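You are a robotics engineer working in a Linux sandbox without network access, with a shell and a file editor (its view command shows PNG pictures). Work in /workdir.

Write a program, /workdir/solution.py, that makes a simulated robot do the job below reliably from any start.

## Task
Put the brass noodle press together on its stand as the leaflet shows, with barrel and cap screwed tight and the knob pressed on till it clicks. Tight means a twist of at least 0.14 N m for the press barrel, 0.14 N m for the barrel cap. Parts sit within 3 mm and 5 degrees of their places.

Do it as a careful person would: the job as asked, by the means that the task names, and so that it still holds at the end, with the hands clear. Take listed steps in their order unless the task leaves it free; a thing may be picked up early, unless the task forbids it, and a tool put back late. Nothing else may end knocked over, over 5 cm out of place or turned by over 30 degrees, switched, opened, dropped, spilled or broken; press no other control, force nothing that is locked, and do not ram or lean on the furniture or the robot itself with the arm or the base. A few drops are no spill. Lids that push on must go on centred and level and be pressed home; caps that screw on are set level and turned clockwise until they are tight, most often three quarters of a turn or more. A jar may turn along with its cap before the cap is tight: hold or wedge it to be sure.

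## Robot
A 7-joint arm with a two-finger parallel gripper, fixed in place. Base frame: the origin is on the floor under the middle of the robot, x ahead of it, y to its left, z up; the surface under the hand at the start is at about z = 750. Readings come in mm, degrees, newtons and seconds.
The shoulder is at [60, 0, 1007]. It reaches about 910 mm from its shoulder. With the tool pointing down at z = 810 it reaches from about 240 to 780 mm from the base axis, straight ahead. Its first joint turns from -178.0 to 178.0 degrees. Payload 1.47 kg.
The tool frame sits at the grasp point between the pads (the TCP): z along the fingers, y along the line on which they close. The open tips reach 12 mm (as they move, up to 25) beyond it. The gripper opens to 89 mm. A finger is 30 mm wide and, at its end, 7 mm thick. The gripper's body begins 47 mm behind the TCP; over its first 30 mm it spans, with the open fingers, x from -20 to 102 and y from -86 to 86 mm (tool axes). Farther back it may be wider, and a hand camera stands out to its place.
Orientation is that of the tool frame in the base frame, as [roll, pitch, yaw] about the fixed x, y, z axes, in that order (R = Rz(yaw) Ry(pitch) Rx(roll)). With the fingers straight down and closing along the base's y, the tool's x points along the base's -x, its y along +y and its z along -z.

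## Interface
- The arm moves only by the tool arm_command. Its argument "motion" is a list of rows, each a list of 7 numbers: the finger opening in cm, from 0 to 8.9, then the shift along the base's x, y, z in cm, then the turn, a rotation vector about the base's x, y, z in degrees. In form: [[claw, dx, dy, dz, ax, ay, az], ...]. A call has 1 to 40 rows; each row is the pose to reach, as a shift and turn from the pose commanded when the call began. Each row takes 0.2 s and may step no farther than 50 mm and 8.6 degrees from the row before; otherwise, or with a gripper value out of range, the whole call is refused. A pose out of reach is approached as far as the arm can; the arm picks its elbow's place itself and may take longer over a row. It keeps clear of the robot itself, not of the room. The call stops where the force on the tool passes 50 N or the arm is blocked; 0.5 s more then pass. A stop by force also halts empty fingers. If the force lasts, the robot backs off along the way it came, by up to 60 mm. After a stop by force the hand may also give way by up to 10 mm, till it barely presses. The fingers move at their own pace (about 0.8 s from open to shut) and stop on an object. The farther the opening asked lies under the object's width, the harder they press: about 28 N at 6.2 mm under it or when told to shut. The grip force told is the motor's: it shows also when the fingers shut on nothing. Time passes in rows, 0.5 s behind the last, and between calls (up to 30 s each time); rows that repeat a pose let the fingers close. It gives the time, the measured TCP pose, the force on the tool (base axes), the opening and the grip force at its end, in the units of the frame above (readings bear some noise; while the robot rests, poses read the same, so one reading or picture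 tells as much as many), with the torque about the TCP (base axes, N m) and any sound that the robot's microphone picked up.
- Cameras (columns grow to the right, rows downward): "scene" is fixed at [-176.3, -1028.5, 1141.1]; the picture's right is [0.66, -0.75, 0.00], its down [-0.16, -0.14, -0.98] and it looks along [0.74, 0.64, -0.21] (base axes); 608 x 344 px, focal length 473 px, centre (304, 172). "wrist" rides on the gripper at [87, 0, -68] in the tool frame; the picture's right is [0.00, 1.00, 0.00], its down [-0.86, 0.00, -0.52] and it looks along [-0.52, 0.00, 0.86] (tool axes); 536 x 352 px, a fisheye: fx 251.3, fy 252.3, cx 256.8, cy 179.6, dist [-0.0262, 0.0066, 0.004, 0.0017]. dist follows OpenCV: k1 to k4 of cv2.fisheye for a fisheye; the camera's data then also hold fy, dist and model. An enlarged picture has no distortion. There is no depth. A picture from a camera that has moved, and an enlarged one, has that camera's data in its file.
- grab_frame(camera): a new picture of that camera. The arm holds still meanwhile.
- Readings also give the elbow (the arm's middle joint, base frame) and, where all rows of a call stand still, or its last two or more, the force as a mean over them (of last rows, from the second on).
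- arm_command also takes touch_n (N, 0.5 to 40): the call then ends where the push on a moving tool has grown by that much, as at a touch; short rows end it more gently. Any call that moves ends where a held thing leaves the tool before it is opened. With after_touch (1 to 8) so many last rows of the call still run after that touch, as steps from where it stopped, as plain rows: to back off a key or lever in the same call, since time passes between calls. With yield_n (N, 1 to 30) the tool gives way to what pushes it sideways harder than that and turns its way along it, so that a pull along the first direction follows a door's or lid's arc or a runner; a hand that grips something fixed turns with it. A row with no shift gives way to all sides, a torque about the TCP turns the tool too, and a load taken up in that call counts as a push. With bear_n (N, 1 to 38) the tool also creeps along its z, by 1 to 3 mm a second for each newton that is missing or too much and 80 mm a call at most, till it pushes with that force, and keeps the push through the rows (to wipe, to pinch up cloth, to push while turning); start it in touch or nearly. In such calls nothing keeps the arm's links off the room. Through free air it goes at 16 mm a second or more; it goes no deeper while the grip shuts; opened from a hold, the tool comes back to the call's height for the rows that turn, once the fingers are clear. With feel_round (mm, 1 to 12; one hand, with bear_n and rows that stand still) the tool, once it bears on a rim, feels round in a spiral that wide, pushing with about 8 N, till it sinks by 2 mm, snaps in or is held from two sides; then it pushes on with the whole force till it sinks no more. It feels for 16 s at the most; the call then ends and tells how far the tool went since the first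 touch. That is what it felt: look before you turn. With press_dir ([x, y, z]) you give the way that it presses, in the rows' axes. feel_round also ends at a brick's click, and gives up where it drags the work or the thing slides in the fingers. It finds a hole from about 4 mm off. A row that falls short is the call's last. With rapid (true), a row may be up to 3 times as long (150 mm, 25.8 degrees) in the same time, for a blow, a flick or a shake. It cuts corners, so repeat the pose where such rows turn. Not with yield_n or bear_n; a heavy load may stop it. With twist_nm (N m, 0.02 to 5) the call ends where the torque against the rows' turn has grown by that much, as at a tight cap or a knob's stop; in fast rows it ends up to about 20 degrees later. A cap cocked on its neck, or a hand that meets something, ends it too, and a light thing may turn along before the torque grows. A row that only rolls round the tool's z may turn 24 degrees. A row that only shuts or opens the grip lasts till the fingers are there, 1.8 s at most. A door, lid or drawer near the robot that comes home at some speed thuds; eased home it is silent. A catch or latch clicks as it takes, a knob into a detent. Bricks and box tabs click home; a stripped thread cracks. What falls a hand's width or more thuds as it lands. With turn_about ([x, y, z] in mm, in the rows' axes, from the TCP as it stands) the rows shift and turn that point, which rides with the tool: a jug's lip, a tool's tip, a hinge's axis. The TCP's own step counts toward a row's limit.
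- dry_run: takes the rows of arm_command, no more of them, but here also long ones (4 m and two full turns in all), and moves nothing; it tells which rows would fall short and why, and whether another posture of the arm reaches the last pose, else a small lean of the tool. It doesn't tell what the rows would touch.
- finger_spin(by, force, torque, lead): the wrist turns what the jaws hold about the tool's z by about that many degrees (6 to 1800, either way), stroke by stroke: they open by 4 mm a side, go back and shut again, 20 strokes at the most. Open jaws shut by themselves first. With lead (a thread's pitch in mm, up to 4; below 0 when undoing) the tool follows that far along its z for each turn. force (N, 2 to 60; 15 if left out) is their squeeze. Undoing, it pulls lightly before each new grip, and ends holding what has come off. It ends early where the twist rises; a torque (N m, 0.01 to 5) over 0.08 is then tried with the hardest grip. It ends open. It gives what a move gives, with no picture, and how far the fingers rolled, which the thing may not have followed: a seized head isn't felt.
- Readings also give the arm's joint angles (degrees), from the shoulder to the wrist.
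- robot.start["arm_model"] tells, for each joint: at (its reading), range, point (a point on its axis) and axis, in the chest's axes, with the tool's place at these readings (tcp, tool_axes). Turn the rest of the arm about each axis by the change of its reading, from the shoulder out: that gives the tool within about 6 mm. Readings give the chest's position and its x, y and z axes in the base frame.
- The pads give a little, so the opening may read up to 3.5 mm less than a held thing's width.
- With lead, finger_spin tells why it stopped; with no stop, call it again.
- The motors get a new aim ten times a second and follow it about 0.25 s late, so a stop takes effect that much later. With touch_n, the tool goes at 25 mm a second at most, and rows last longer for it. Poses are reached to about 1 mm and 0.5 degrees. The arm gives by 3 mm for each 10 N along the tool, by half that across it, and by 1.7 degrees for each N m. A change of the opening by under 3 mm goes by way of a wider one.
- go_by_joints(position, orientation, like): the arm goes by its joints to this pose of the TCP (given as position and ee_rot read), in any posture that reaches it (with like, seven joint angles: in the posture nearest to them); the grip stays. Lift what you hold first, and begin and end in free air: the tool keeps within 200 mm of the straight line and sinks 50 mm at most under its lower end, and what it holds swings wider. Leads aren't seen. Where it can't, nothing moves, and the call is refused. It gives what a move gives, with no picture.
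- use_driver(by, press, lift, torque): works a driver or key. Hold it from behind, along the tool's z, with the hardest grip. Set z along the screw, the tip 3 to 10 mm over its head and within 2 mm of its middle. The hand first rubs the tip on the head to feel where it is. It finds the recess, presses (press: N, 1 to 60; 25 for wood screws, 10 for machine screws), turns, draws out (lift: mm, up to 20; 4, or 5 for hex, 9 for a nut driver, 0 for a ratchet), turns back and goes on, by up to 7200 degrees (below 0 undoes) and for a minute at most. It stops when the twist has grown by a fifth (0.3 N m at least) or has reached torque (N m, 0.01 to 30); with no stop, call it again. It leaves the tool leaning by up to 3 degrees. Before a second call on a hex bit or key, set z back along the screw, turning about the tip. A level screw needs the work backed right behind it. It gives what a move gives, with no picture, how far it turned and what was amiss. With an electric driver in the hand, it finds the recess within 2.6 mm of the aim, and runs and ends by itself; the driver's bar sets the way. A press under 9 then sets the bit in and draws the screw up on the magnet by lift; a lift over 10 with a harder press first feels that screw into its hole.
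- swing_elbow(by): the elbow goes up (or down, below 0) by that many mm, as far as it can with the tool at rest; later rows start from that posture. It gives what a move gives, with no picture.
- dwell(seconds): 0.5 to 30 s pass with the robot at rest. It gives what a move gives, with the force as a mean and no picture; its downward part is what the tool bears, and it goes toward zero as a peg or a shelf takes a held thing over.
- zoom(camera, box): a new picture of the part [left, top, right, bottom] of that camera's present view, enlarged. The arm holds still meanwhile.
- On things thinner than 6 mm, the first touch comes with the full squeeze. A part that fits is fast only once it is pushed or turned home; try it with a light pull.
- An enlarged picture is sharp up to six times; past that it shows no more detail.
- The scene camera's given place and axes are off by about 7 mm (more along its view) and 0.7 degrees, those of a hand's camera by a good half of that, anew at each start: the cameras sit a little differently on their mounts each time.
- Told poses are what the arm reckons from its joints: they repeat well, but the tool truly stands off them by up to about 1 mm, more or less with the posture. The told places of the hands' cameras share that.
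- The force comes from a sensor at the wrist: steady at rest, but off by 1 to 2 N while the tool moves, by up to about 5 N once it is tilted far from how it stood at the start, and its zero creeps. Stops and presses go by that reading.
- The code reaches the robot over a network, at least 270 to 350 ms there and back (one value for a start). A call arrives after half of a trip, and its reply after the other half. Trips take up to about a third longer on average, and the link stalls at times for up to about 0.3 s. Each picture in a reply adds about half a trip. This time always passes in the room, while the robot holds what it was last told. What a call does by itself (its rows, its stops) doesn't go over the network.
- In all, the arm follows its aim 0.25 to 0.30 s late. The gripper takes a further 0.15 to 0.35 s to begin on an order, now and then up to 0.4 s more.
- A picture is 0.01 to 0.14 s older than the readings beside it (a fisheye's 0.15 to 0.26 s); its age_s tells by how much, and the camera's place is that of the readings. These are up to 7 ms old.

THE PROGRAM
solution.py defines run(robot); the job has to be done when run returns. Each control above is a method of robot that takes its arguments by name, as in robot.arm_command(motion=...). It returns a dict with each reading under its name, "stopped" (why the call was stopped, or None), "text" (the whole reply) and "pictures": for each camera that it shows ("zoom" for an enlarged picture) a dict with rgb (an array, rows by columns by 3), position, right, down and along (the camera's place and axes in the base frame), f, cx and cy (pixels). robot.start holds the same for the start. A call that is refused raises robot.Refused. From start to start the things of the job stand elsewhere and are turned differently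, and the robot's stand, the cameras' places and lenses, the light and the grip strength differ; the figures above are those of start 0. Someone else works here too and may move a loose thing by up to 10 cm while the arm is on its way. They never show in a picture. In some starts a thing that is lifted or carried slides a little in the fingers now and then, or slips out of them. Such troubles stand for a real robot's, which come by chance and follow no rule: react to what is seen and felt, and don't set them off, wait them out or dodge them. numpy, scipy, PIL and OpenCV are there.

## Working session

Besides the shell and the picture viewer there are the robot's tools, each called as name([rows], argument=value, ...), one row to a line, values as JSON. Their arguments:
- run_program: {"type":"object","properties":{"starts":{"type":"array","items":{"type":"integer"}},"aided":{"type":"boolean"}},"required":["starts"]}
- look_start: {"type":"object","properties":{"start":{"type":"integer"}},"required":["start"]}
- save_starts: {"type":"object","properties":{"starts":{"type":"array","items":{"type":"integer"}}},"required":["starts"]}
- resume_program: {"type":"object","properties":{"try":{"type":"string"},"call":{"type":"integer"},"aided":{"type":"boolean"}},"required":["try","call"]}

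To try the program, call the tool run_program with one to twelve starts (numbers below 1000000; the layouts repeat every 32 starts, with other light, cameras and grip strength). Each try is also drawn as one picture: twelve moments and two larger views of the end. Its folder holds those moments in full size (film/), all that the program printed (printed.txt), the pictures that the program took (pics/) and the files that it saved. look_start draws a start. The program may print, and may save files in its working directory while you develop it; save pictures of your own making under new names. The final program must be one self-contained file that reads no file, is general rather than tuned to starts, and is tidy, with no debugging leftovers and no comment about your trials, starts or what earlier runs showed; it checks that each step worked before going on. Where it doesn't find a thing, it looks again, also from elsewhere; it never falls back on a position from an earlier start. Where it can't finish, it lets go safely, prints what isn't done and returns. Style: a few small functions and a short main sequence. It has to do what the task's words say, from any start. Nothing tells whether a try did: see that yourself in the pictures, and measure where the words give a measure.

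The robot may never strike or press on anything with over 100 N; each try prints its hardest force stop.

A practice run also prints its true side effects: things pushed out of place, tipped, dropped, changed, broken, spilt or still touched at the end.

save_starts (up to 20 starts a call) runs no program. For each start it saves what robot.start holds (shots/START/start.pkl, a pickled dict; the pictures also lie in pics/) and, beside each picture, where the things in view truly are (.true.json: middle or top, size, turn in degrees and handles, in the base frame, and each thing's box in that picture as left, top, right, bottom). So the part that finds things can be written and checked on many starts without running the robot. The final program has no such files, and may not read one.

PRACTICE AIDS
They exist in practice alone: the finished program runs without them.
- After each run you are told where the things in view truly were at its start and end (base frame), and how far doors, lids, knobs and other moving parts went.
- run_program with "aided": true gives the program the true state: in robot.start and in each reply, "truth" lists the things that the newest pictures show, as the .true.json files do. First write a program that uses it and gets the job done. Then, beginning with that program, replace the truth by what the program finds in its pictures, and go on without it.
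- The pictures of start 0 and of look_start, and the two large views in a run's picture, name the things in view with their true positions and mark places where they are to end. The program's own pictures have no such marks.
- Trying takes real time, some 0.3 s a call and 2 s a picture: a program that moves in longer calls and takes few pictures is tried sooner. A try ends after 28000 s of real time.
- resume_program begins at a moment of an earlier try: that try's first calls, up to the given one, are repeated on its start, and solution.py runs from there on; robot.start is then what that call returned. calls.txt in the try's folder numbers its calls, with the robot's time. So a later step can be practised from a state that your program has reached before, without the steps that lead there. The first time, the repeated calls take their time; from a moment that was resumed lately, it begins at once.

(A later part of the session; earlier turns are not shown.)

run_program(starts=[256,258,259,260,261,262,263,264,265,202,267,274])

```text
start 256: the program ran to its end; ended at 1002 s after 337 calls; force stops 0; side effects: none; picture: runs/040_start256/film.png
truly, at the start (base frame, mm): press stand middle [574.0, -382.0, 780.0], turned 170.0 degrees; noodle die middle [486.0, -195.0, 769.0], turned -92.0 degrees; plunger middle [622.0, 100.0, 809.0], turned -87.0 degrees; press barrel middle [453.0, -122.0, 805.0], turned -172.0 degrees; barrel cap middle [416.0, -305.0, 761.0], turned 32.0 degrees; wooden knob middle [535.0, -60.0, 775.0], turned -109.0 degrees; press board middle [544.0, -97.0, 758.0], turned -92.0 degrees; teaspoon middle [695.0, -70.0, 757.0], turned -84.0 degrees; tumbler middle [730.0, -205.0, 796.0], turned -90.0 degrees
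truly, at the end (base frame, mm): press stand middle [574.0, -382.0, 780.0], turned 170.0 degrees; plunger middle [574.0, -382.0, 872.0], turned -133.0 degrees; press barrel middle [574.0, -382.0, 845.0], turned 165.0 degrees; barrel cap middle [574.0, -382.0, 892.0], turned 94.0 degrees; wooden knob middle [574.0, -382.0, 935.0], turned -146.0 degrees; tumbler middle [730.0, -205.0, 796.0], turned -90.0 degrees; press board middle [544.0, -97.0, 758.0], turned -92.0 degrees; leaflet middle [828.0, -607.0, 883.0], turned -94.0 degrees; mug middle [865.0, -225.0, 797.0], turned 110.0 degrees; teaspoon middle [695.0, -70.0, 757.0], turned -84.0 degrees
Setback: the cap slipped out of the fingers.
Setback: the cap is not where it was.
The press is put together.

start 258: the program ran to its end; ended at 939 s after 299 calls; force stops 0; side effects: none; picture: runs/040_start258/film.png
truly, at the start (base frame, mm): press stand middle [681.0, -251.0, 780.0], turned 80.0 degrees; noodle die middle [603.0, -40.0, 769.0], turned -90.0 degrees; plunger middle [707.0, 38.0, 817.0], turned 69.0 degrees; press barrel middle [702.0, 242.0, 802.0], turned -48.0 degrees; barrel cap middle [573.0, 200.0, 769.0], turned -144.0 degrees; wooden knob middle [709.0, 127.0, 775.0], turned 95.0 degrees
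truly, at the end (base frame, mm): press stand middle [667.0, -245.0, 780.0], turned 77.0 degrees; plunger middle [667.0, -245.0, 872.0], turned 122.0 degrees; press barrel middle [667.0, -245.0, 845.0], turned -25.0 degrees; barrel cap middle [667.0, -245.0, 892.0], turned 179.0 degrees; wooden knob middle [667.0, -245.0, 935.0], turned -137.0 degrees; tumbler middle [830.0, -55.0, 796.0], turned -90.0 degrees; leaflet middle [906.0, -454.0, 883.0], turned -88.0 degrees; press board middle [658.0, 60.0, 758.0], turned -90.0 degrees
The press is put together.

start 259: the program ran to its end; ended at 1025 s after 333 calls; force stops 0; side effects: none; picture: runs/040_start259/film.png
truly, at the start (base frame, mm): press stand middle [662.0, -394.0, 780.0], turned -121.0 degrees; noodle die middle [603.0, -140.0, 769.0], turned -90.0 degrees; plunger middle [563.0, 82.0, 817.0], turned -6.0 degrees; press barrel middle [578.0, -227.0, 802.0], turned 178.0 degrees; barrel cap middle [645.0, -39.0, 769.0], turned -66.0 degrees; wooden knob middle [571.0, -47.0, 775.0], turned -171.0 degrees; press board middle [658.0, -40.0, 758.0], turned -90.0 degrees
truly, at the end (base frame, mm): press stand middle [608.0, -354.0, 780.0], turned -122.0 degrees; plunger middle [608.0, -354.0, 872.0], turned -59.0 degrees; press barrel middle [608.0, -354.0, 845.0], turned 175.0 degrees; barrel cap middle [608.0, -354.0, 892.0], turned -126.0 degrees; wooden knob middle [608.0, -354.0, 935.0], turned 47.0 degrees; tumbler middle [830.0, -155.0, 796.0], turned -90.0 degrees; press board middle [658.0, -41.0, 758.0], turned -90.0 degrees
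Setback: the knob is not where it was.
The press is put together.

start 260: the program ran to its end; ended at 730 s after 224 calls; force stops 0; side effects: none; picture: runs/040_start260/film.png
truly, at the start (base frame, mm): press stand middle [559.0, -245.0, 780.0], turned 86.0 degrees; noodle die middle [553.0, -90.0, 769.0], turned -90.0 degrees; plunger middle [685.0, -275.0, 809.0], turned 43.0 degrees; press barrel middle [698.0, -160.0, 803.0], turned 89.0 degrees; barrel cap middle [486.0, -12.0, 768.0], turned -97.0 degrees; wooden knob middle [600.0, 60.0, 775.0], turned 100.0 degrees
truly, at the end (base frame, mm): press stand middle [559.0, -245.0, 780.0], turned 86.0 degrees; plunger middle [559.0, -245.0, 872.0], turned 62.0 degrees; press barrel middle [559.0, -245.0, 845.0], turned 139.0 degrees; barrel cap middle [559.0, -245.0, 892.0], turned -77.0 degrees; wooden knob middle [559.0, -245.0, 935.0], turned 74.0 degrees; tumbler middle [780.0, -105.0, 796.0], turned -90.0 degrees; press board middle [608.0, 10.0, 758.0], turned -90.0 degrees; leaflet middle [868.0, -500.0, 883.0], turned -87.0 degrees; teaspoon middle [745.0, 30.0, 757.0], turned -84.0 degrees
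The press is put together.

start 261: the program ran to its end; ended at 863 s after 281 calls; force stops 0; side effects: none; picture: runs/040_start261/film.png
truly, at the start (base frame, mm): press stand middle [571.0, -315.0, 780.0], turned -7.0 degrees; noodle die middle [553.0, -90.0, 769.0], turned -90.0 degrees; plunger middle [563.0, -189.0, 809.0], turned 90.0 degrees; press barrel middle [538.0, 166.0, 805.0], turned -30.0 degrees; barrel cap middle [526.0, 64.0, 769.0], turned -168.0 degrees; wooden knob middle [647.0, 125.0, 775.0], turned -99.0 degrees; press board middle [608.0, 10.0, 758.0], turned -90.0 degrees; teaspoon middle [745.0, 30.0, 757.0], turned -84.0 degrees
truly, at the end (base frame, mm): press stand middle [571.0, -315.0, 780.0], turned -9.0 degrees; plunger middle [571.0, -315.0, 872.0], turned 74.0 degrees; press barrel middle [571.0, -315.0, 845.0], turned -32.0 degrees; barrel cap middle [571.0, -315.0, 892.0], turned 84.0 degrees; wooden knob middle [571.0, -315.0, 935.0], turned 19.0 degrees; leaflet middle [878.0, -513.0, 883.0], turned -87.0 degrees; tumbler middle [780.0, -105.0, 796.0], turned -90.0 degrees
Setback: the cap is not where it was.
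The press is put together.

start 262: the program ran to its end; ended at 798 s after 249 calls; force stops 0; side effects: none; picture: runs/040_start262/film.png
truly, at the start (base frame, mm): press stand middle [525.0, -442.0, 780.0], turned -4.0 degrees; noodle die middle [453.0, -190.0, 769.0], turned -90.0 degrees; plunger middle [539.0, 66.0, 817.0], turned 18.0 degrees; press barrel middle [595.0, -305.0, 797.0], turned -15.0 degrees; barrel cap middle [496.0, -81.0, 769.0], turned -134.0 degrees; wooden knob middle [401.0, 15.0, 775.0], turned -166.0 degrees
truly, at the end (base frame, mm): press stand middle [525.0, -442.0, 780.0], turned -5.0 degrees; plunger middle [526.0, -442.0, 872.0], turned -41.0 degrees; press barrel middle [525.0, -442.0, 845.0], turned -28.0 degrees; barrel cap middle [525.0, -442.0, 892.0], turned -162.0 degrees; wooden knob middle [526.0, -442.0, 935.0], turned 151.0 degrees; leaflet middle [772.0, -602.0, 883.0], turned -90.0 degrees; tumbler middle [680.0, -205.0, 796.0], turned -90.0 degrees
The press is put together.

start 263: the program ran to its end; ended at 742 s after 227 calls; force stops 0; side effects: none; picture: runs/040_start263/film.png
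truly, at the start (base frame, mm): press stand middle [520.0, -404.0, 780.0], turned -166.0 degrees; noodle die middle [445.0, -127.0, 769.0], turned -91.0 degrees; plunger middle [527.0, -21.0, 817.0], turned -112.0 degrees; press barrel middle [522.0, -181.0, 805.0], turned -114.0 degrees; barrel cap middle [528.0, 154.0, 766.0], turned 69.0 degrees; wooden knob middle [407.0, -60.0, 775.0], turned -105.0 degrees; press board middle [502.0, -28.0, 758.0], turned -91.0 degrees
truly, at the end (base frame, mm): press stand middle [520.0, -404.0, 780.0], turned -166.0 degrees; plunger middle [521.0, -404.0, 872.0], turned -153.0 degrees; press barrel middle [520.0, -404.0, 845.0], turned -140.0 degrees; barrel cap middle [520.0, -404.0, 892.0], turned 58.0 degrees; wooden knob middle [521.0, -404.0, 935.0], turned -131.0 degrees; leaflet middle [825.0, -560.0, 883.0], turned -88.0 degrees; bread crumb middle [760.0, -300.0, 752.0], turned -90.0 degrees; tumbler middle [680.0, -155.0, 796.0], turned -90.0 degrees
The press is put together.

start 264: the program ran to its end; ended at 751 s after 225 calls; force stops 0; side effects: none; picture: runs/040_start264/film.png
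truly, at the start (base frame, mm): press stand middle [591.0, -323.0, 780.0], turned -14.0 degrees; noodle die middle [503.0, -90.0, 769.0], turned -90.0 degrees; plunger middle [529.0, 239.0, 809.0], turned -145.0 degrees; press barrel middle [423.0, 24.0, 802.0], turned -56.0 degrees; barrel cap middle [624.0, 21.0, 769.0], turned -87.0 degrees; wooden knob middle [523.0, 110.0, 775.0], turned -105.0 degrees; press board middle [558.0, 10.0, 758.0], turned -90.0 degrees
truly, at the end (base frame, mm): press stand middle [590.0, -323.0, 780.0], turned -15.0 degrees; press barrel middle [590.0, -323.0, 845.0], turned -86.0 degrees; barrel cap middle [590.0, -323.0, 892.0], turned -25.0 degrees; wooden knob middle [591.0, -323.0, 935.0], turned -166.0 degrees; leaflet middle [843.0, -512.0, 883.0], turned -88.0 degrees; tumbler middle [730.0, -105.0, 796.0], turned -90.0 degrees; mug middle [865.0, -125.0, 797.0], turned 110.0 degrees
The press is put together.

start 265: the program ran to its end; ended at 754 s after 231 calls; force stops 0; side effects: none; picture: runs/040_start265/film.png
truly, at the start (base frame, mm): press stand middle [621.0, -337.0, 780.0], turned 38.0 degrees; noodle die middle [503.0, -90.0, 769.0], turned -90.0 degrees; plunger middle [617.0, 104.0, 817.0], turned -2.0 degrees; press barrel middle [600.0, -38.0, 805.0], turned -80.0 degrees; barrel cap middle [430.0, 1.0, 767.0], turned 1.0 degrees; wooden knob middle [484.0, 133.0, 775.0], turned -50.0 degrees
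truly, at the end (base frame, mm): press stand middle [621.0, -337.0, 780.0], turned 38.0 degrees; plunger middle [621.0, -337.0, 872.0], turned 30.0 degrees; press barrel middle [621.0, -337.0, 845.0], turned -66.0 degrees; barrel cap middle [621.0, -337.0, 892.0], turned -84.0 degrees; wooden knob middle [621.0, -337.0, 935.0], turned -171.0 degrees; tumbler middle [730.0, -105.0, 796.0], turned -90.0 degrees; leaflet middle [866.0, -515.0, 883.0], turned -86.0 degrees; mug middle [865.0, -125.0, 797.0], turned 110.0 degrees
The press is put together.

start 202: the program ran to its end; ended at 956 s after 303 calls; force stops 0; side effects: none; picture: runs/040_start202/film.png
truly, at the start (base frame, mm): press stand middle [583.0, -292.0, 780.0], turned -30.0 degrees; noodle die middle [493.0, -46.0, 769.0], turned -91.0 degrees; plunger middle [562.0, -188.0, 770.0], turned -2.0 degrees; press barrel middle [471.0, 35.0, 805.0], turned -103.0 degrees; barrel cap middle [429.0, 120.0, 768.0], turned -86.0 degrees; wooden knob middle [464.0, -174.0, 767.0], turned 36.0 degrees; tumbler middle [730.0, -55.0, 796.0], turned -90.0 degrees
truly, at the end (base frame, mm): press stand middle [583.0, -292.0, 780.0], turned -30.0 degrees; plunger middle [583.0, -292.0, 872.0], turned -25.0 degrees; press barrel middle [583.0, -292.0, 845.0], turned -132.0 degrees; barrel cap middle [583.0, -292.0, 892.0], turned -176.0 degrees; wooden knob middle [583.0, -292.0, 935.0], turned 166.0 degrees; leaflet middle [826.0, -455.0, 883.0], turned -85.0 degrees; tumbler middle [730.0, -55.0, 796.0], turned -90.0 degrees
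The press is put together.

start 267: the program ran to its end; ended at 1344 s after 449 calls; force stops 0; side effects: none; picture: runs/040_start267/film.png
truly, at the start (base frame, mm): press stand middle [515.0, -437.0, 780.0], turned 106.0 degrees; noodle die middle [503.0, -190.0, 769.0], turned -90.0 degrees; plunger middle [584.0, -135.0, 817.0], turned 16.0 degrees; press barrel middle [674.0, -366.0, 797.0], turned 60.0 degrees; barrel cap middle [432.0, -51.0, 767.0], turned -142.0 degrees; wooden knob middle [422.0, -195.0, 767.0], turned -49.0 degrees
truly, at the end (base frame, mm): press stand middle [515.0, -437.0, 780.0], turned 104.0 degrees; plunger middle [514.0, -437.0, 872.0], turned -12.0 degrees; press barrel middle [515.0, -437.0, 845.0], turned -161.0 degrees; barrel cap middle [515.0, -437.0, 892.0], turned 111.0 degrees; wooden knob middle [514.0, -437.0, 935.0], turned -47.0 degrees; tumbler middle [730.0, -205.0, 796.0], turned -90.0 degrees; bread crumb middle [810.0, -350.0, 752.0], turned -90.0 degrees; leaflet middle [857.0, -607.0, 883.0], turned -89.0 degrees
Setback: the die slipped out of the fingers.
Setback: the fingers did not close on the die.
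Setback: the barrel slipped out of the fingers.
Setback: the cap slipped out of the fingers.
The press is put together.

start 274: the program ran to its end; ended at 1082 s after 351 calls; force stops 0; side effects: none; picture: runs/040_start274/film.png
truly, at the start (base frame, mm): press stand middle [619.0, -447.0, 780.0], turned -112.0 degrees; noodle die middle [480.0, -192.0, 769.0], turned -93.0 degrees; plunger middle [621.0, -329.0, 769.0], turned 8.0 degrees; press barrel middle [457.0, -280.0, 802.0], turned 11.0 degrees; barrel cap middle [544.0, -273.0, 766.0], turned -109.0 degrees; wooden knob middle [588.0, -8.0, 775.0], turned -175.0 degrees
truly, at the end (base frame, mm): press stand middle [563.0, -416.0, 780.0], turned -114.0 degrees; plunger middle [564.0, -417.0, 872.0], turned -140.0 degrees; press barrel middle [563.0, -416.0, 845.0], turned 0.0 degrees; barrel cap middle [563.0, -416.0, 892.0], turned 48.0 degrees; wooden knob middle [564.0, -417.0, 935.0], turned 145.0 degrees; tumbler middle [730.0, -205.0, 796.0], turned -90.0 degrees; press board middle [539.0, -94.0, 758.0], turned -93.0 degrees; leaflet middle [870.0, -603.0, 883.0], turned -88.0 degrees
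Setback: the cap is not where it was.
The press is put together.
```

```bash
cd /workdir && cat build.sh && ./build.sh final && wc solution.py && awk 'length>120' solution.py | wc -l && grep -n -i -E "debug|trial|start [0-9]|earlier|TODO|open\(|imwrite|pickle|truth" solution.py; python3 -m pyflakes solution.py 2>&1 | head
```

```text
#!/bin/bash
# ./build.sh -> debug build; ./build.sh final -> clean solution.py
cd /workdir
if [ "$1" = final ]; then cat dev/a_vision.py dev/b_arm.py | grep -v '# DEBUG' > solution.py
else cat dev/a_vision.py dev/b_arm.py dev/c_debug.py $1 > solution.py; fi
python3 -m py_compile solution.py && wc -l solution.py
1291 solution.py
 1291  7719 62095 solution.py
0
python3.13: No module named pyflakes
```

```bash
cd /workdir && sed -n 1,420p solution.py
```

```text
"""Assemble the brass noodle press: die, barrel, plunger, cap and knob, in the leaflet's order.

Every part is a body of revolution, so its pose is a foot point and an axis. Poses are found by
fitting the part's outline to edges in wrist pictures. Units are mm, degrees and newtons.
"""
from collections import namedtuple
from contextlib import suppress
from copy import copy
from itertools import cycle, product

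import cv2
import numpy as np
from scipy import ndimage
from scipy.optimize import least_squares
from scipy.spatial import cKDTree
from scipy.spatial.transform import Rotation

UP = np.array([0.0, 0.0, 1.0])
TABLE = 750.0
BOARD = TABLE + 8
OPEN = 89.0                                     # the gripper's widest opening
PLAY = 13.0                                     # how much wider than a part the fingers open
CLEARANCE = 12.0                                # how far the hand and its load pass over things
PRESS_REACH = 660.0                             # the stand's greatest distance from the shoulder
THREAD_PITCH = 2.0
TWIST = 0.22                                    # N m; tight is 0.14 or more
CLEAR = 0.38                                    # a fit with this score ends the search
SURE = 0.25                                     # one with this score is believed
FAINT = 0.15                                    # one with this score counts only as a hint
TRIES = 14                                      # for each part
SCANS = ((490, (15, -12, -38)), (520, (20, -8, -35)), (460, (38, 10, -18, -46)))    # radius and bearings
SHOULDER = np.array([60.0, 0.0, 1007.0])
CAMERA = np.array([86.5, 0.0, -68.0])           # in the tool frame
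WRIST = np.array([0.0, 0.0, -247.0])            # in the tool frame
VOXEL = 4.0
GRID_ORIGIN = np.array([280.0, -660.0, TABLE - 8])
GRID_SHAPE = (165, 300, 32)
RAY_STEPS = np.geomspace(0.8, 150, 70)
BRASS, RED, WOOD, EDGE = range(4)

Pose = namedtuple("Pose", "foot axis")
Fit = namedtuple("Fit", "score pose")
Hand = namedtuple("Hand", "position turn")


class Setback(Exception):
    """A step did not go as it should; it may be tried again."""


# ---------------------------------------------------------------- geometry

def unit(v):
    return v / np.maximum(np.linalg.norm(v, axis=-1, keepdims=True), 1e-9)


def tilt(axis):
    return np.degrees(np.arccos(np.clip(axis[2], -1, 1)))


def bearing(v):
    return np.degrees(np.arctan2(v[1], v[0]))


def euler(roll, pitch, yaw):
    return Rotation.from_euler("xyz", [roll, pitch, yaw], degrees=True).as_matrix()


def frame(axis):
    """The shortest rotation that takes the vertical to this axis."""
    return euler(0, tilt(axis), bearing(axis)) @ euler(0, 0, -bearing(axis))


def revolve(rz, angle):
    r, z, angle = np.broadcast_arrays(rz[..., 0], rz[..., 1], angle)
    return np.stack([r * np.cos(angle), r * np.sin(angle), z], -1)


class Shape:
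    """A body of revolution, from anticlockwise (radius, height) sections."""

    colour = BRASS

    def __init__(self, *sections):
        self.sections = [np.array(s, float) for s in sections]
        self.radius, self.height = np.vstack(self.sections).max(0)
        solid = np.zeros((1100, 400), np.uint8)
        rims, walls = [], []
        for corners in self.sections:
            cv2.fillPoly(solid, [np.int32((corners + [0, 2]) * 5 + 0.5)], 1)
            sides = np.roll(corners, -1, 0) - corners
            normals = unit(sides[:, ::-1] * [1, -1])
            walls.append([])
            for i, corner in enumerate(corners):
                if corner[0] > 0 and sides[i] @ normals[i - 1] < 0:
                    angle = np.arange(0, 2 * np.pi, 2 / corner[0])
                    rims.append(np.stack([revolve(v, angle) for v in (corner, normals[i - 1], normals[i])]))
                length = np.linalg.norm(sides[i])
                if 2 * corner[0] + sides[i, 0] > 0:
                    walls[-1] += [(corner + sides[i] * t / length, normals[i]) for t in np.arange(1, length, 2)]
        self.solid = cv2.erode(solid, np.ones((3, 3), np.uint8)) > 0
        self.rims = np.concatenate(rims, 1)
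        self.walls = np.concatenate(walls).swapaxes(0, 1)
        self.skin = self.scatter(np.concatenate(walls), 900)[0]
        self.probe = self.scatter(np.array(walls[0]), 120)
        self.middle = self.probe[0][:, 2].mean()

    @staticmethod
    def scatter(walls, count):
        """Points spread evenly over revolved walls, and their normals."""
        area = np.cumsum(walls[:, 0, 0])
        chosen = walls[np.searchsorted(area, np.linspace(0, area[-1], count, endpoint=False))]
        return revolve(chosen.swapaxes(0, 1), 2.39996 * np.arange(count))

    def points(self, pose):
        return pose.foot + self.skin @ frame(pose.axis).T

    def leaned(self, pose, axis):
        """The pose with another axis and the same middle."""
        return Pose(pose.foot + self.middle * (pose.axis - axis), axis)

    def contains(self, pose, points):
        x, y, z = np.moveaxis(np.float32(points - pose.foot) @ np.float32(frame(pose.axis)), -1, 0)
        return self.solid[np.int32(np.clip((z + 2) * 5 + 0.5, 0, 1099)),
                          np.int32(np.minimum(np.sqrt(x * x + y * y) * 5 + 0.5, 399))]

    def hides(self, pose, points, camera):
        rays = points + RAY_STEPS[:, None, None] * unit(camera - points)
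        return self.contains(pose, rays).any(0)

    def outline(self, pose, camera):
        """Points of the outline that a camera sees, and the outward normal at each."""
        turn = frame(pose.axis)
        eye = (camera - pose.foot) @ turn
        rim, before, after = self.rims
        a, b = (((eye - rim) * n).sum(1, keepdims=True) for n in (before, after))
        grazed = (a * b < 0) | (a > 0) & (abs(before[:, 2:]) > 0.9) | (b > 0) & (abs(after[:, 2:]) > 0.9)
        rim, outward = rim[grazed[:, 0]], (before + after)[grazed[:, 0]]
        across = unit(np.cross(np.cross(UP, rim), eye - rim))
        wall, normal = self.walls
        cosine = ((wall - [0, eye[2]]) * normal).sum(1) / (normal[:, 0] * np.hypot(*eye[:2]) + 1e-9)
        side = abs(cosine) < 1
        angles = np.arctan2(eye[1], eye[0]) + np.outer([-1, 1], np.arccos(cosine[side]))
        points = np.vstack([rim, *revolve(wall[side], angles)])
        normals = np.vstack([across * np.sign((across * outward).sum(1))[:, None], *revolve(normal[side], angles)])
        points, normals = pose.foot + points @ turn.T, normals @ turn.T
        seen = ~self.hides(pose, points, camera)
        return points[seen], normals[seen]


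def cylinder(radius, top, bottom=0):
    return Shape([(0, bottom), (radius, bottom), (radius, top), (0, top)])


class Part(Shape):
    """A part of the press; its first section is the one that has the colour.

    width, band: the diameter that is gripped, and between which heights
    lying, waists: the tilts at which it can rest other than upright, and the heights to grip it at then
    mouth, seat: its foot's height over the stand's where it begins to enter, and when home
    proud: how far above its seat it stops when it is lowered into place
    core: the space round its middle in which no other part lies
    """

    def __init__(self, name, colour, *sections, width, band, lying=(), waists=(), mouth=0, seat=0, proud=0):
        super().__init__(*sections)
        self.name, self.colour, self.width, self.band = name, colour, width, band
        self.lying, self.waists = lying, waists or [np.mean(band)]
        self.mouth, self.seat, self.proud = mouth, seat, proud
        self.core = cylinder(*np.maximum(self.sections[0].max(0) * [0.8, 1], 15))


STAND = Part("stand", BRASS,
             [(54, 2.4), (72, 2.4), (72, 12.2), (71.4, 12.9), (54.7, 12.9), (54, 12.2)],
             [(19, 38), (34, 38), (34, 45.7), (33.3, 46.3), (26.5, 46.3), (26.5, 59.5), (25.7, 60.3),
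              (24, 60.3), (23.3, 59.5), (23.3, 57), (19.5, 57), (19, 56.5)],
             width=53, band=(48, 60))
DIE = Part("die", BRASS,
           [(0, 0), (21.6, 0), (22.4, 0.8), (22.4, 5.3), (21.6, 6.1), (0, 6.1)],
           width=45, band=(1, 6), lying=(30, 60, 90), mouth=60, seat=57, proud=3)
BARREL = Part("barrel", BRASS,
              [(27.2, 0), (31.1, 0), (31.7, 0.6), (31.7, 17.8), (31.2, 18.3), (24.1, 18.3), (24.1, 94.2),
               (23.3, 95), (22, 95), (21.2, 94.2), (21.2, 15.5), (27.2, 15.5)],
              width=48, band=(55, 95), lying=(96, 180), waists=(45, 60), mouth=63, seat=47.5, proud=6)
PLUNGER = Part("plunger", BRASS,
               [(0, 0), (18.8, 0), (19.8, 1), (19.8, 14), (18.8, 15), (0, 15)],
               [(0, 15), (7, 15), (7, 104), (5, 104), (5, 116.5), (3.7, 117.8), (0, 117.8)],
               width=14, band=(85, 104), lying=(98,), waists=(65, 50, 85), mouth=142.5, seat=63, proud=8)
CAP = Part("cap", BRASS,
           [(24.7, 0), (28, 0), (28.6, 0.6), (28.6, 15.5), (28.1, 16), (11.7, 16), (11.7, 22.6), (11.2, 23.1),
            (8.8, 23.1), (7.9, 22.2), (7.9, 12), (24.7, 12)],
           width=57, band=(3, 16), lying=(45, 90, 180), mouth=181, seat=130.5, proud=6)
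KNOB = Part("knob", RED,
            [(6.6, 0), (11.9, 0), (11.9, 15), (20.9, 18), (20.9, 27.5), (19.5, 30), (12, 35), (0, 35),
             (0, 15), (5.4, 15), (5.4, 1.2)],
            width=41.5, band=(12, 27), lying=(63, 90, 180), waists=(22.5,), mouth=181, seat=167, proud=2)
PARTS = (DIE, BARREL, PLUNGER, CAP, KNOB)
HOLE_RINGS = (0, 5.5, 11, 16)                   # the radii on which the die's holes lie
STEEL_ROD = range(55, 75)                       # heights on the plunger that show in the barrel's mouth


def fingertip(opening):
    """How far the fingertips reach beyond the TCP."""
    return np.sqrt(55 ** 2 - (opening / 2 - 9) ** 2) - 29.8


def hand_boxes(opening):
    """The hand as (low, high) corners in the tool frame: six finger boxes, then body, camera, wrist."""
    y, z = opening / 2, fingertip(opening)
    finger = np.array([[(-15, y, z - 25), (15, y + 8, z)],
                       [(-16, y, z - 48), (16, y + 15, z - 18)],
                       [(-20, y, -77), (20, max(y + 42, 62), z - 46)]])
    return np.concatenate([finger, np.sort(finger * [1, -1, 1], 1),
                           [[(-39, -52, -170), (39, 52, -77)],
                            [(39, -22, -125), (122, 22, -58)],
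                            [(-50, -50, -300), (50, 50, -150)]]])


def lattice(boxes, counts=(2, 2, 2)):
    """Points spread through each box; its corners unless more are asked for."""
    shares = np.array(list(product(*(np.linspace(0, 1, count) for count in counts))))
    return boxes[:, :1] + shares * (boxes[:, 1:] - boxes[:, :1])


def cells(points):
    """The grid's row and column under each point."""
    return tuple(np.clip(np.int32((points - GRID_ORIGIN) / VOXEL + 0.5), 0, np.subtract(GRID_SHAPE, 1)).T[:2])


# ---------------------------------------------------------------- seeing

class Lens:
    """What is learnt about the wrist camera: its colour cast and how it sits on its mount."""

    def __init__(self, rgb):
        log = np.log(rgb.reshape(-1, 3) + 8.0)
        tint = log - log.mean(1, keepdims=True)
        self.cast = np.median(tint[(np.ptp(tint, axis=1) < 0.35) & (log.mean(1) > 4)], 0)
        self.shift = np.zeros(3)
        self.turn = np.zeros(3)


class View:
    """An enlarged wrist picture. The fingers are masked out; solids are (shape, pose) of what is in the way."""

    def __init__(self, picture, lens, fingers, solids=()):
        self.picture, self.lens, self.solids = picture, lens, solids
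        blurred = cv2.GaussianBlur(np.float32(picture["rgb"]), (0, 0), 0.7)
        self.log = np.float32(np.log(blurred + 8) - lens.cast)
        self.classes = self.classify()
        self.free = np.pad(np.ones(np.subtract(self.log.shape[:2], 4), np.uint8), 2)
        for corners in fingers:
            hull = cv2.convexHull(np.int32(self.project(corners)))
            cv2.fillConvexPoly(self.free, hull, 0)
            cv2.polylines(self.free, [hull], True, 0, int(picture["f"] / 50))

    def behind(self, solids):
        view = copy(self)
        view.solids = solids
        return view

    @property
    def axes(self):
        told = np.array([self.picture[k] for k in ("right", "down", "along")])
        return Rotation.from_rotvec(-self.lens.turn).as_matrix() @ told

    @property
    def eye(self):
        return self.picture["position"] + self.lens.shift @ self.axes

    def project(self, points):
        local = np.float32(points - self.eye) @ np.float32(self.axes.T)
        centre = np.float32([self.picture["cx"], self.picture["cy"]])
        return centre + np.float32(self.picture["f"]) * local[..., :2] / np.maximum(local[..., 2:], 5)

    def sample(self, image, points):
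        """The image's values at a table of points, and whether each is in plain view."""
        pixels = self.project(points)
        return (cv2.remap(image, pixels, None, cv2.INTER_LINEAR),
                cv2.remap(self.free, pixels, None, cv2.INTER_NEAREST) > 0)

    def classify(self):
        """For each pixel, from 0 to 1: is it BRASS, RED, WOOD, on the EDGE of something that is not brass?"""
        rg, gb = self.log[..., 0] - self.log[..., 1], self.log[..., 1] - self.log[..., 2]
        brass = np.clip((gb - rg - 0.2) / 0.2, 0, 1)
        contrast = cv2.morphologyEx(self.log.mean(2), cv2.MORPH_GRADIENT, np.ones((3, 3)))
        return np.clip(np.dstack([brass,
                                  (rg - 0.5 * gb - 0.11) / 0.08,
                                  (abs(gb - 0.3) < 0.16) & (abs(rg - 0.6 * gb) < 0.06),
                                  (contrast - 0.05) / 0.05 * (cv2.dilate(brass, np.ones((7, 7))) < 0.5)]), 0, 1)

    def edges(self, shape, pose, span):
        """Outline points and normals, offsets along them, the edge strength there, and a pixel's size."""
        points, normals = shape.outline(pose, self.eye)
        pixel = max((points.mean(0) - self.eye) @ self.axes[2], 50) / self.picture["f"]
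        step = max(pixel / 2, span / 40)
        count = int(span / step) + 5
        offsets = np.arange(-count, count + 1) * step
        lines = points[:, None] + offsets[:, None] * normals[:, None]
        values, free = self.sample(self.log, lines)
        colour = self.sample(self.classes, lines)[0][..., shape.colour]
        leaving = np.maximum(ndimage.correlate1d(colour, np.sign(np.arange(5, -6, -1)) / 5, axis=1), 0)
        change = values[:, 2:] - values[:, :-2]
        shade = change.mean(2)
        strength = np.sqrt(4 * ((change - shade[..., None]) ** 2).sum(2) + 0.5 * shade ** 2)
        peak = strength == ndimage.maximum_filter1d(strength, 3, axis=1)
        strength = peak * free[:, 1:-1] * strength ** 2 / (strength ** 2 + 0.07 ** 2)
        seen = free[:, count]
        for solid, where in self.solids:
            if solid is not shape:
                seen = seen & ~solid.hides(where, points, self.eye)
        return points[seen], normals[seen], offsets[1:-1], strength[seen], leaving[seen, 1:-1], pixel

    def holes(self, pose):
        """Rays from the camera to the small dark spots on the upper face of a die in this pose."""
        x, y = np.mgrid[-20:20:0.4, -20:20:0.4]
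        face = pose.foot + np.dstack([x, y, np.full_like(x, DIE.height)]) @ frame(pose.axis).T
        shade = cv2.GaussianBlur(self.sample(self.log, face)[0][..., 0], (0, 0), 1.2)
        ring = np.uint8(abs(np.hypot(*np.mgrid[-5:6, -5:6]) - 4.7) < 0.6)
        spots, count = ndimage.label((cv2.erode(shade, ring) - shade > 0.06) & (np.hypot(x, y) < 20))
        return np.reshape([face[spots == i + 1].mean(0) - self.eye for i in range(count)], (-1, 3))


def solve(matches, span, stiffness):
    """The step that best brings outline points onto edges, and the share of points that it does."""
    step = np.zeros(len(stiffness))
    for width in span * np.array([0.8, 0.5, 0.35, 0.25]):
        normal, target, support = stiffness.copy(), 0.0, []
        for rows, offsets, strength, leaving, pixel in matches:
            near = strength / (1 + ((offsets - (rows @ step)[:, None]) / max(width, pixel, 0.4)) ** 2) ** 2
            support.append(near.max(1))
            near *= 1 + leaving * span
            weight = near.max(1) / (pixel + 0.2) ** 2
            normal += rows.T @ (rows * weight[:, None])
            target += rows.T @ (weight * offsets[near.argmax(1)])
        step = np.linalg.solve(normal, target)
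    support = np.concatenate(support)
    return step, support.sum() / (len(support) + 10)


def colour_share(colour, points, views, solids=()):
    """How much of a colour the views show at these points, where none of the solids is before or behind them."""
    seen = []
    for view in views:
        values, free = view.sample(view.classes, points[None])
        for (solid, where), eye in product(solids, (view.eye, 2 * points - view.eye)):
            free &= ~solid.hides(where, points, eye)
        seen += list(values[free][:, colour])
    return sum(seen) / (len(seen) + len(points) / 20)


def plausibility(shape, pose, views):
    """About 1 where the shape neither sinks into anything nor floats, and shows its colours or its holes."""
    body = pose.foot + (shape.probe[0] - 2 * shape.probe[1]) @ frame(pose.axis).T
    bottom, underside = np.percentile(shape.points(pose)[:, 2], [0, 3])     # an end may dip over the table's edge
    solids = [(solid, where) for solid, where in views[0].solids if solid is not shape]
    if underside < TABLE - 4 or any(solid.contains(where, body).mean() > 0.12 for solid, where in solids):
        return 0.0
    raised = bottom > BOARD + 15
    press = [(solid, where) for solid, where in solids[:1] if np.hypot(*(pose.foot - where.foot)[:2]) < 90]
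    if raised and solids and not press:
        return 0.0
    coloured = min(2 * colour_share(shape.colour, body, views, press if shape in (BARREL, CAP) else ()), 1.0)
    if shape is DIE:                                    # on the stand, two views must show the holes
        holes = min(sorted(len(view.holes(pose)) for view in views)[-2 if raised else -1:])
        return np.clip(holes / 12 - 0.6, 0.1 * coloured, 1)
    if shape is PLUNGER and tilt(pose.axis) > 60:       # a lying rod looks grey, and its edges are faint
        return 1.3 * coloured * (1 - colour_share(WOOD, pose.foot + np.outer(STEEL_ROD, pose.axis), views))
    return coloured


def fit(shape, pose, views, spans=(6, 3, 1.5, 1), plane=None, lens=None):
    """Refine a pose against the views; returns it with a score from 0 to 1.

    With plane, a normal, it moves only in that plane. With lens, the camera's mounting is refined too.
    """
    for span in spans:
        across = frame(pose.axis)[:, :2]
        stiffness = np.diag([1, 1, 1, 1e3, 1e3] + ([3, 3, 3, 1e6, 1e6, 1e6] if lens else []))
        if plane is not None:
            stiffness[:3, :3] += 1e8 * np.outer(plane, plane)
            stiffness[3:5, 3:5] += 1e10 * (np.eye(2) - np.outer(plane @ across, plane @ across))
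        centre, matches = pose.foot + shape.middle * pose.axis, []
        for view in views:
            points, normals, *found = view.edges(shape, pose, span)
            rows = [normals, np.cross(points - centre, normals) @ across]
            if lens:
                rows += [-normals @ view.axes.T, -np.cross(points - view.eye, normals) @ view.axes.T]
            matches.append((np.hstack(rows), *found))
        step, score = solve(matches, span, stiffness)
        axis = Rotation.from_rotvec(across @ step[3:5]).apply(pose.axis)
        pose = Pose(centre + step[:3] - shape.middle * axis, axis)
        if lens:
            lens.shift, lens.turn = lens.shift + step[5:8], lens.turn + step[8:]
    return Fit(score * plausibility(shape, pose, views), pose)


def fit_holes(pose, views):
    """The die's pose that puts the holes seen onto their rings; this is finer than its outline."""
    sights = [(view.eye, view.holes(pose)) for view in views]

    def moved(step):
        return Pose(pose.foot + step[:3], unit(pose.axis + np.r_[step[3:], 0] / DIE.radius))

    def misses(step):
        foot, axis = moved(step)
        top = foot + DIE.height * axis
        spots = np.vstack([eye - top + rays * ((top - eye) @ axis / (rays @ axis))[:, None] for eye, rays in sights])
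        return abs(np.linalg.norm(spots, axis=1)[:, None] - HOLE_RINGS).min(1)

    return moved(least_squares(misses, np.zeros(5), loss="cauchy", f_scale=0.3).x)


def best(fits):
    return max(fits, key=lambda f: f.score, default=Fit(0.0, None))


def best_fit(shape, starts, views, plane=None):
    """Fit roughly from every starting pose, then finely from the best three."""
    rough = sorted((fit(shape, pose, views, (8, 5, 3), plane) for pose in starts), key=lambda f: -f.score)
    return best(fit(shape, f.pose, views, (4, 3, 2, 1), plane) for f in rough[:3])
```

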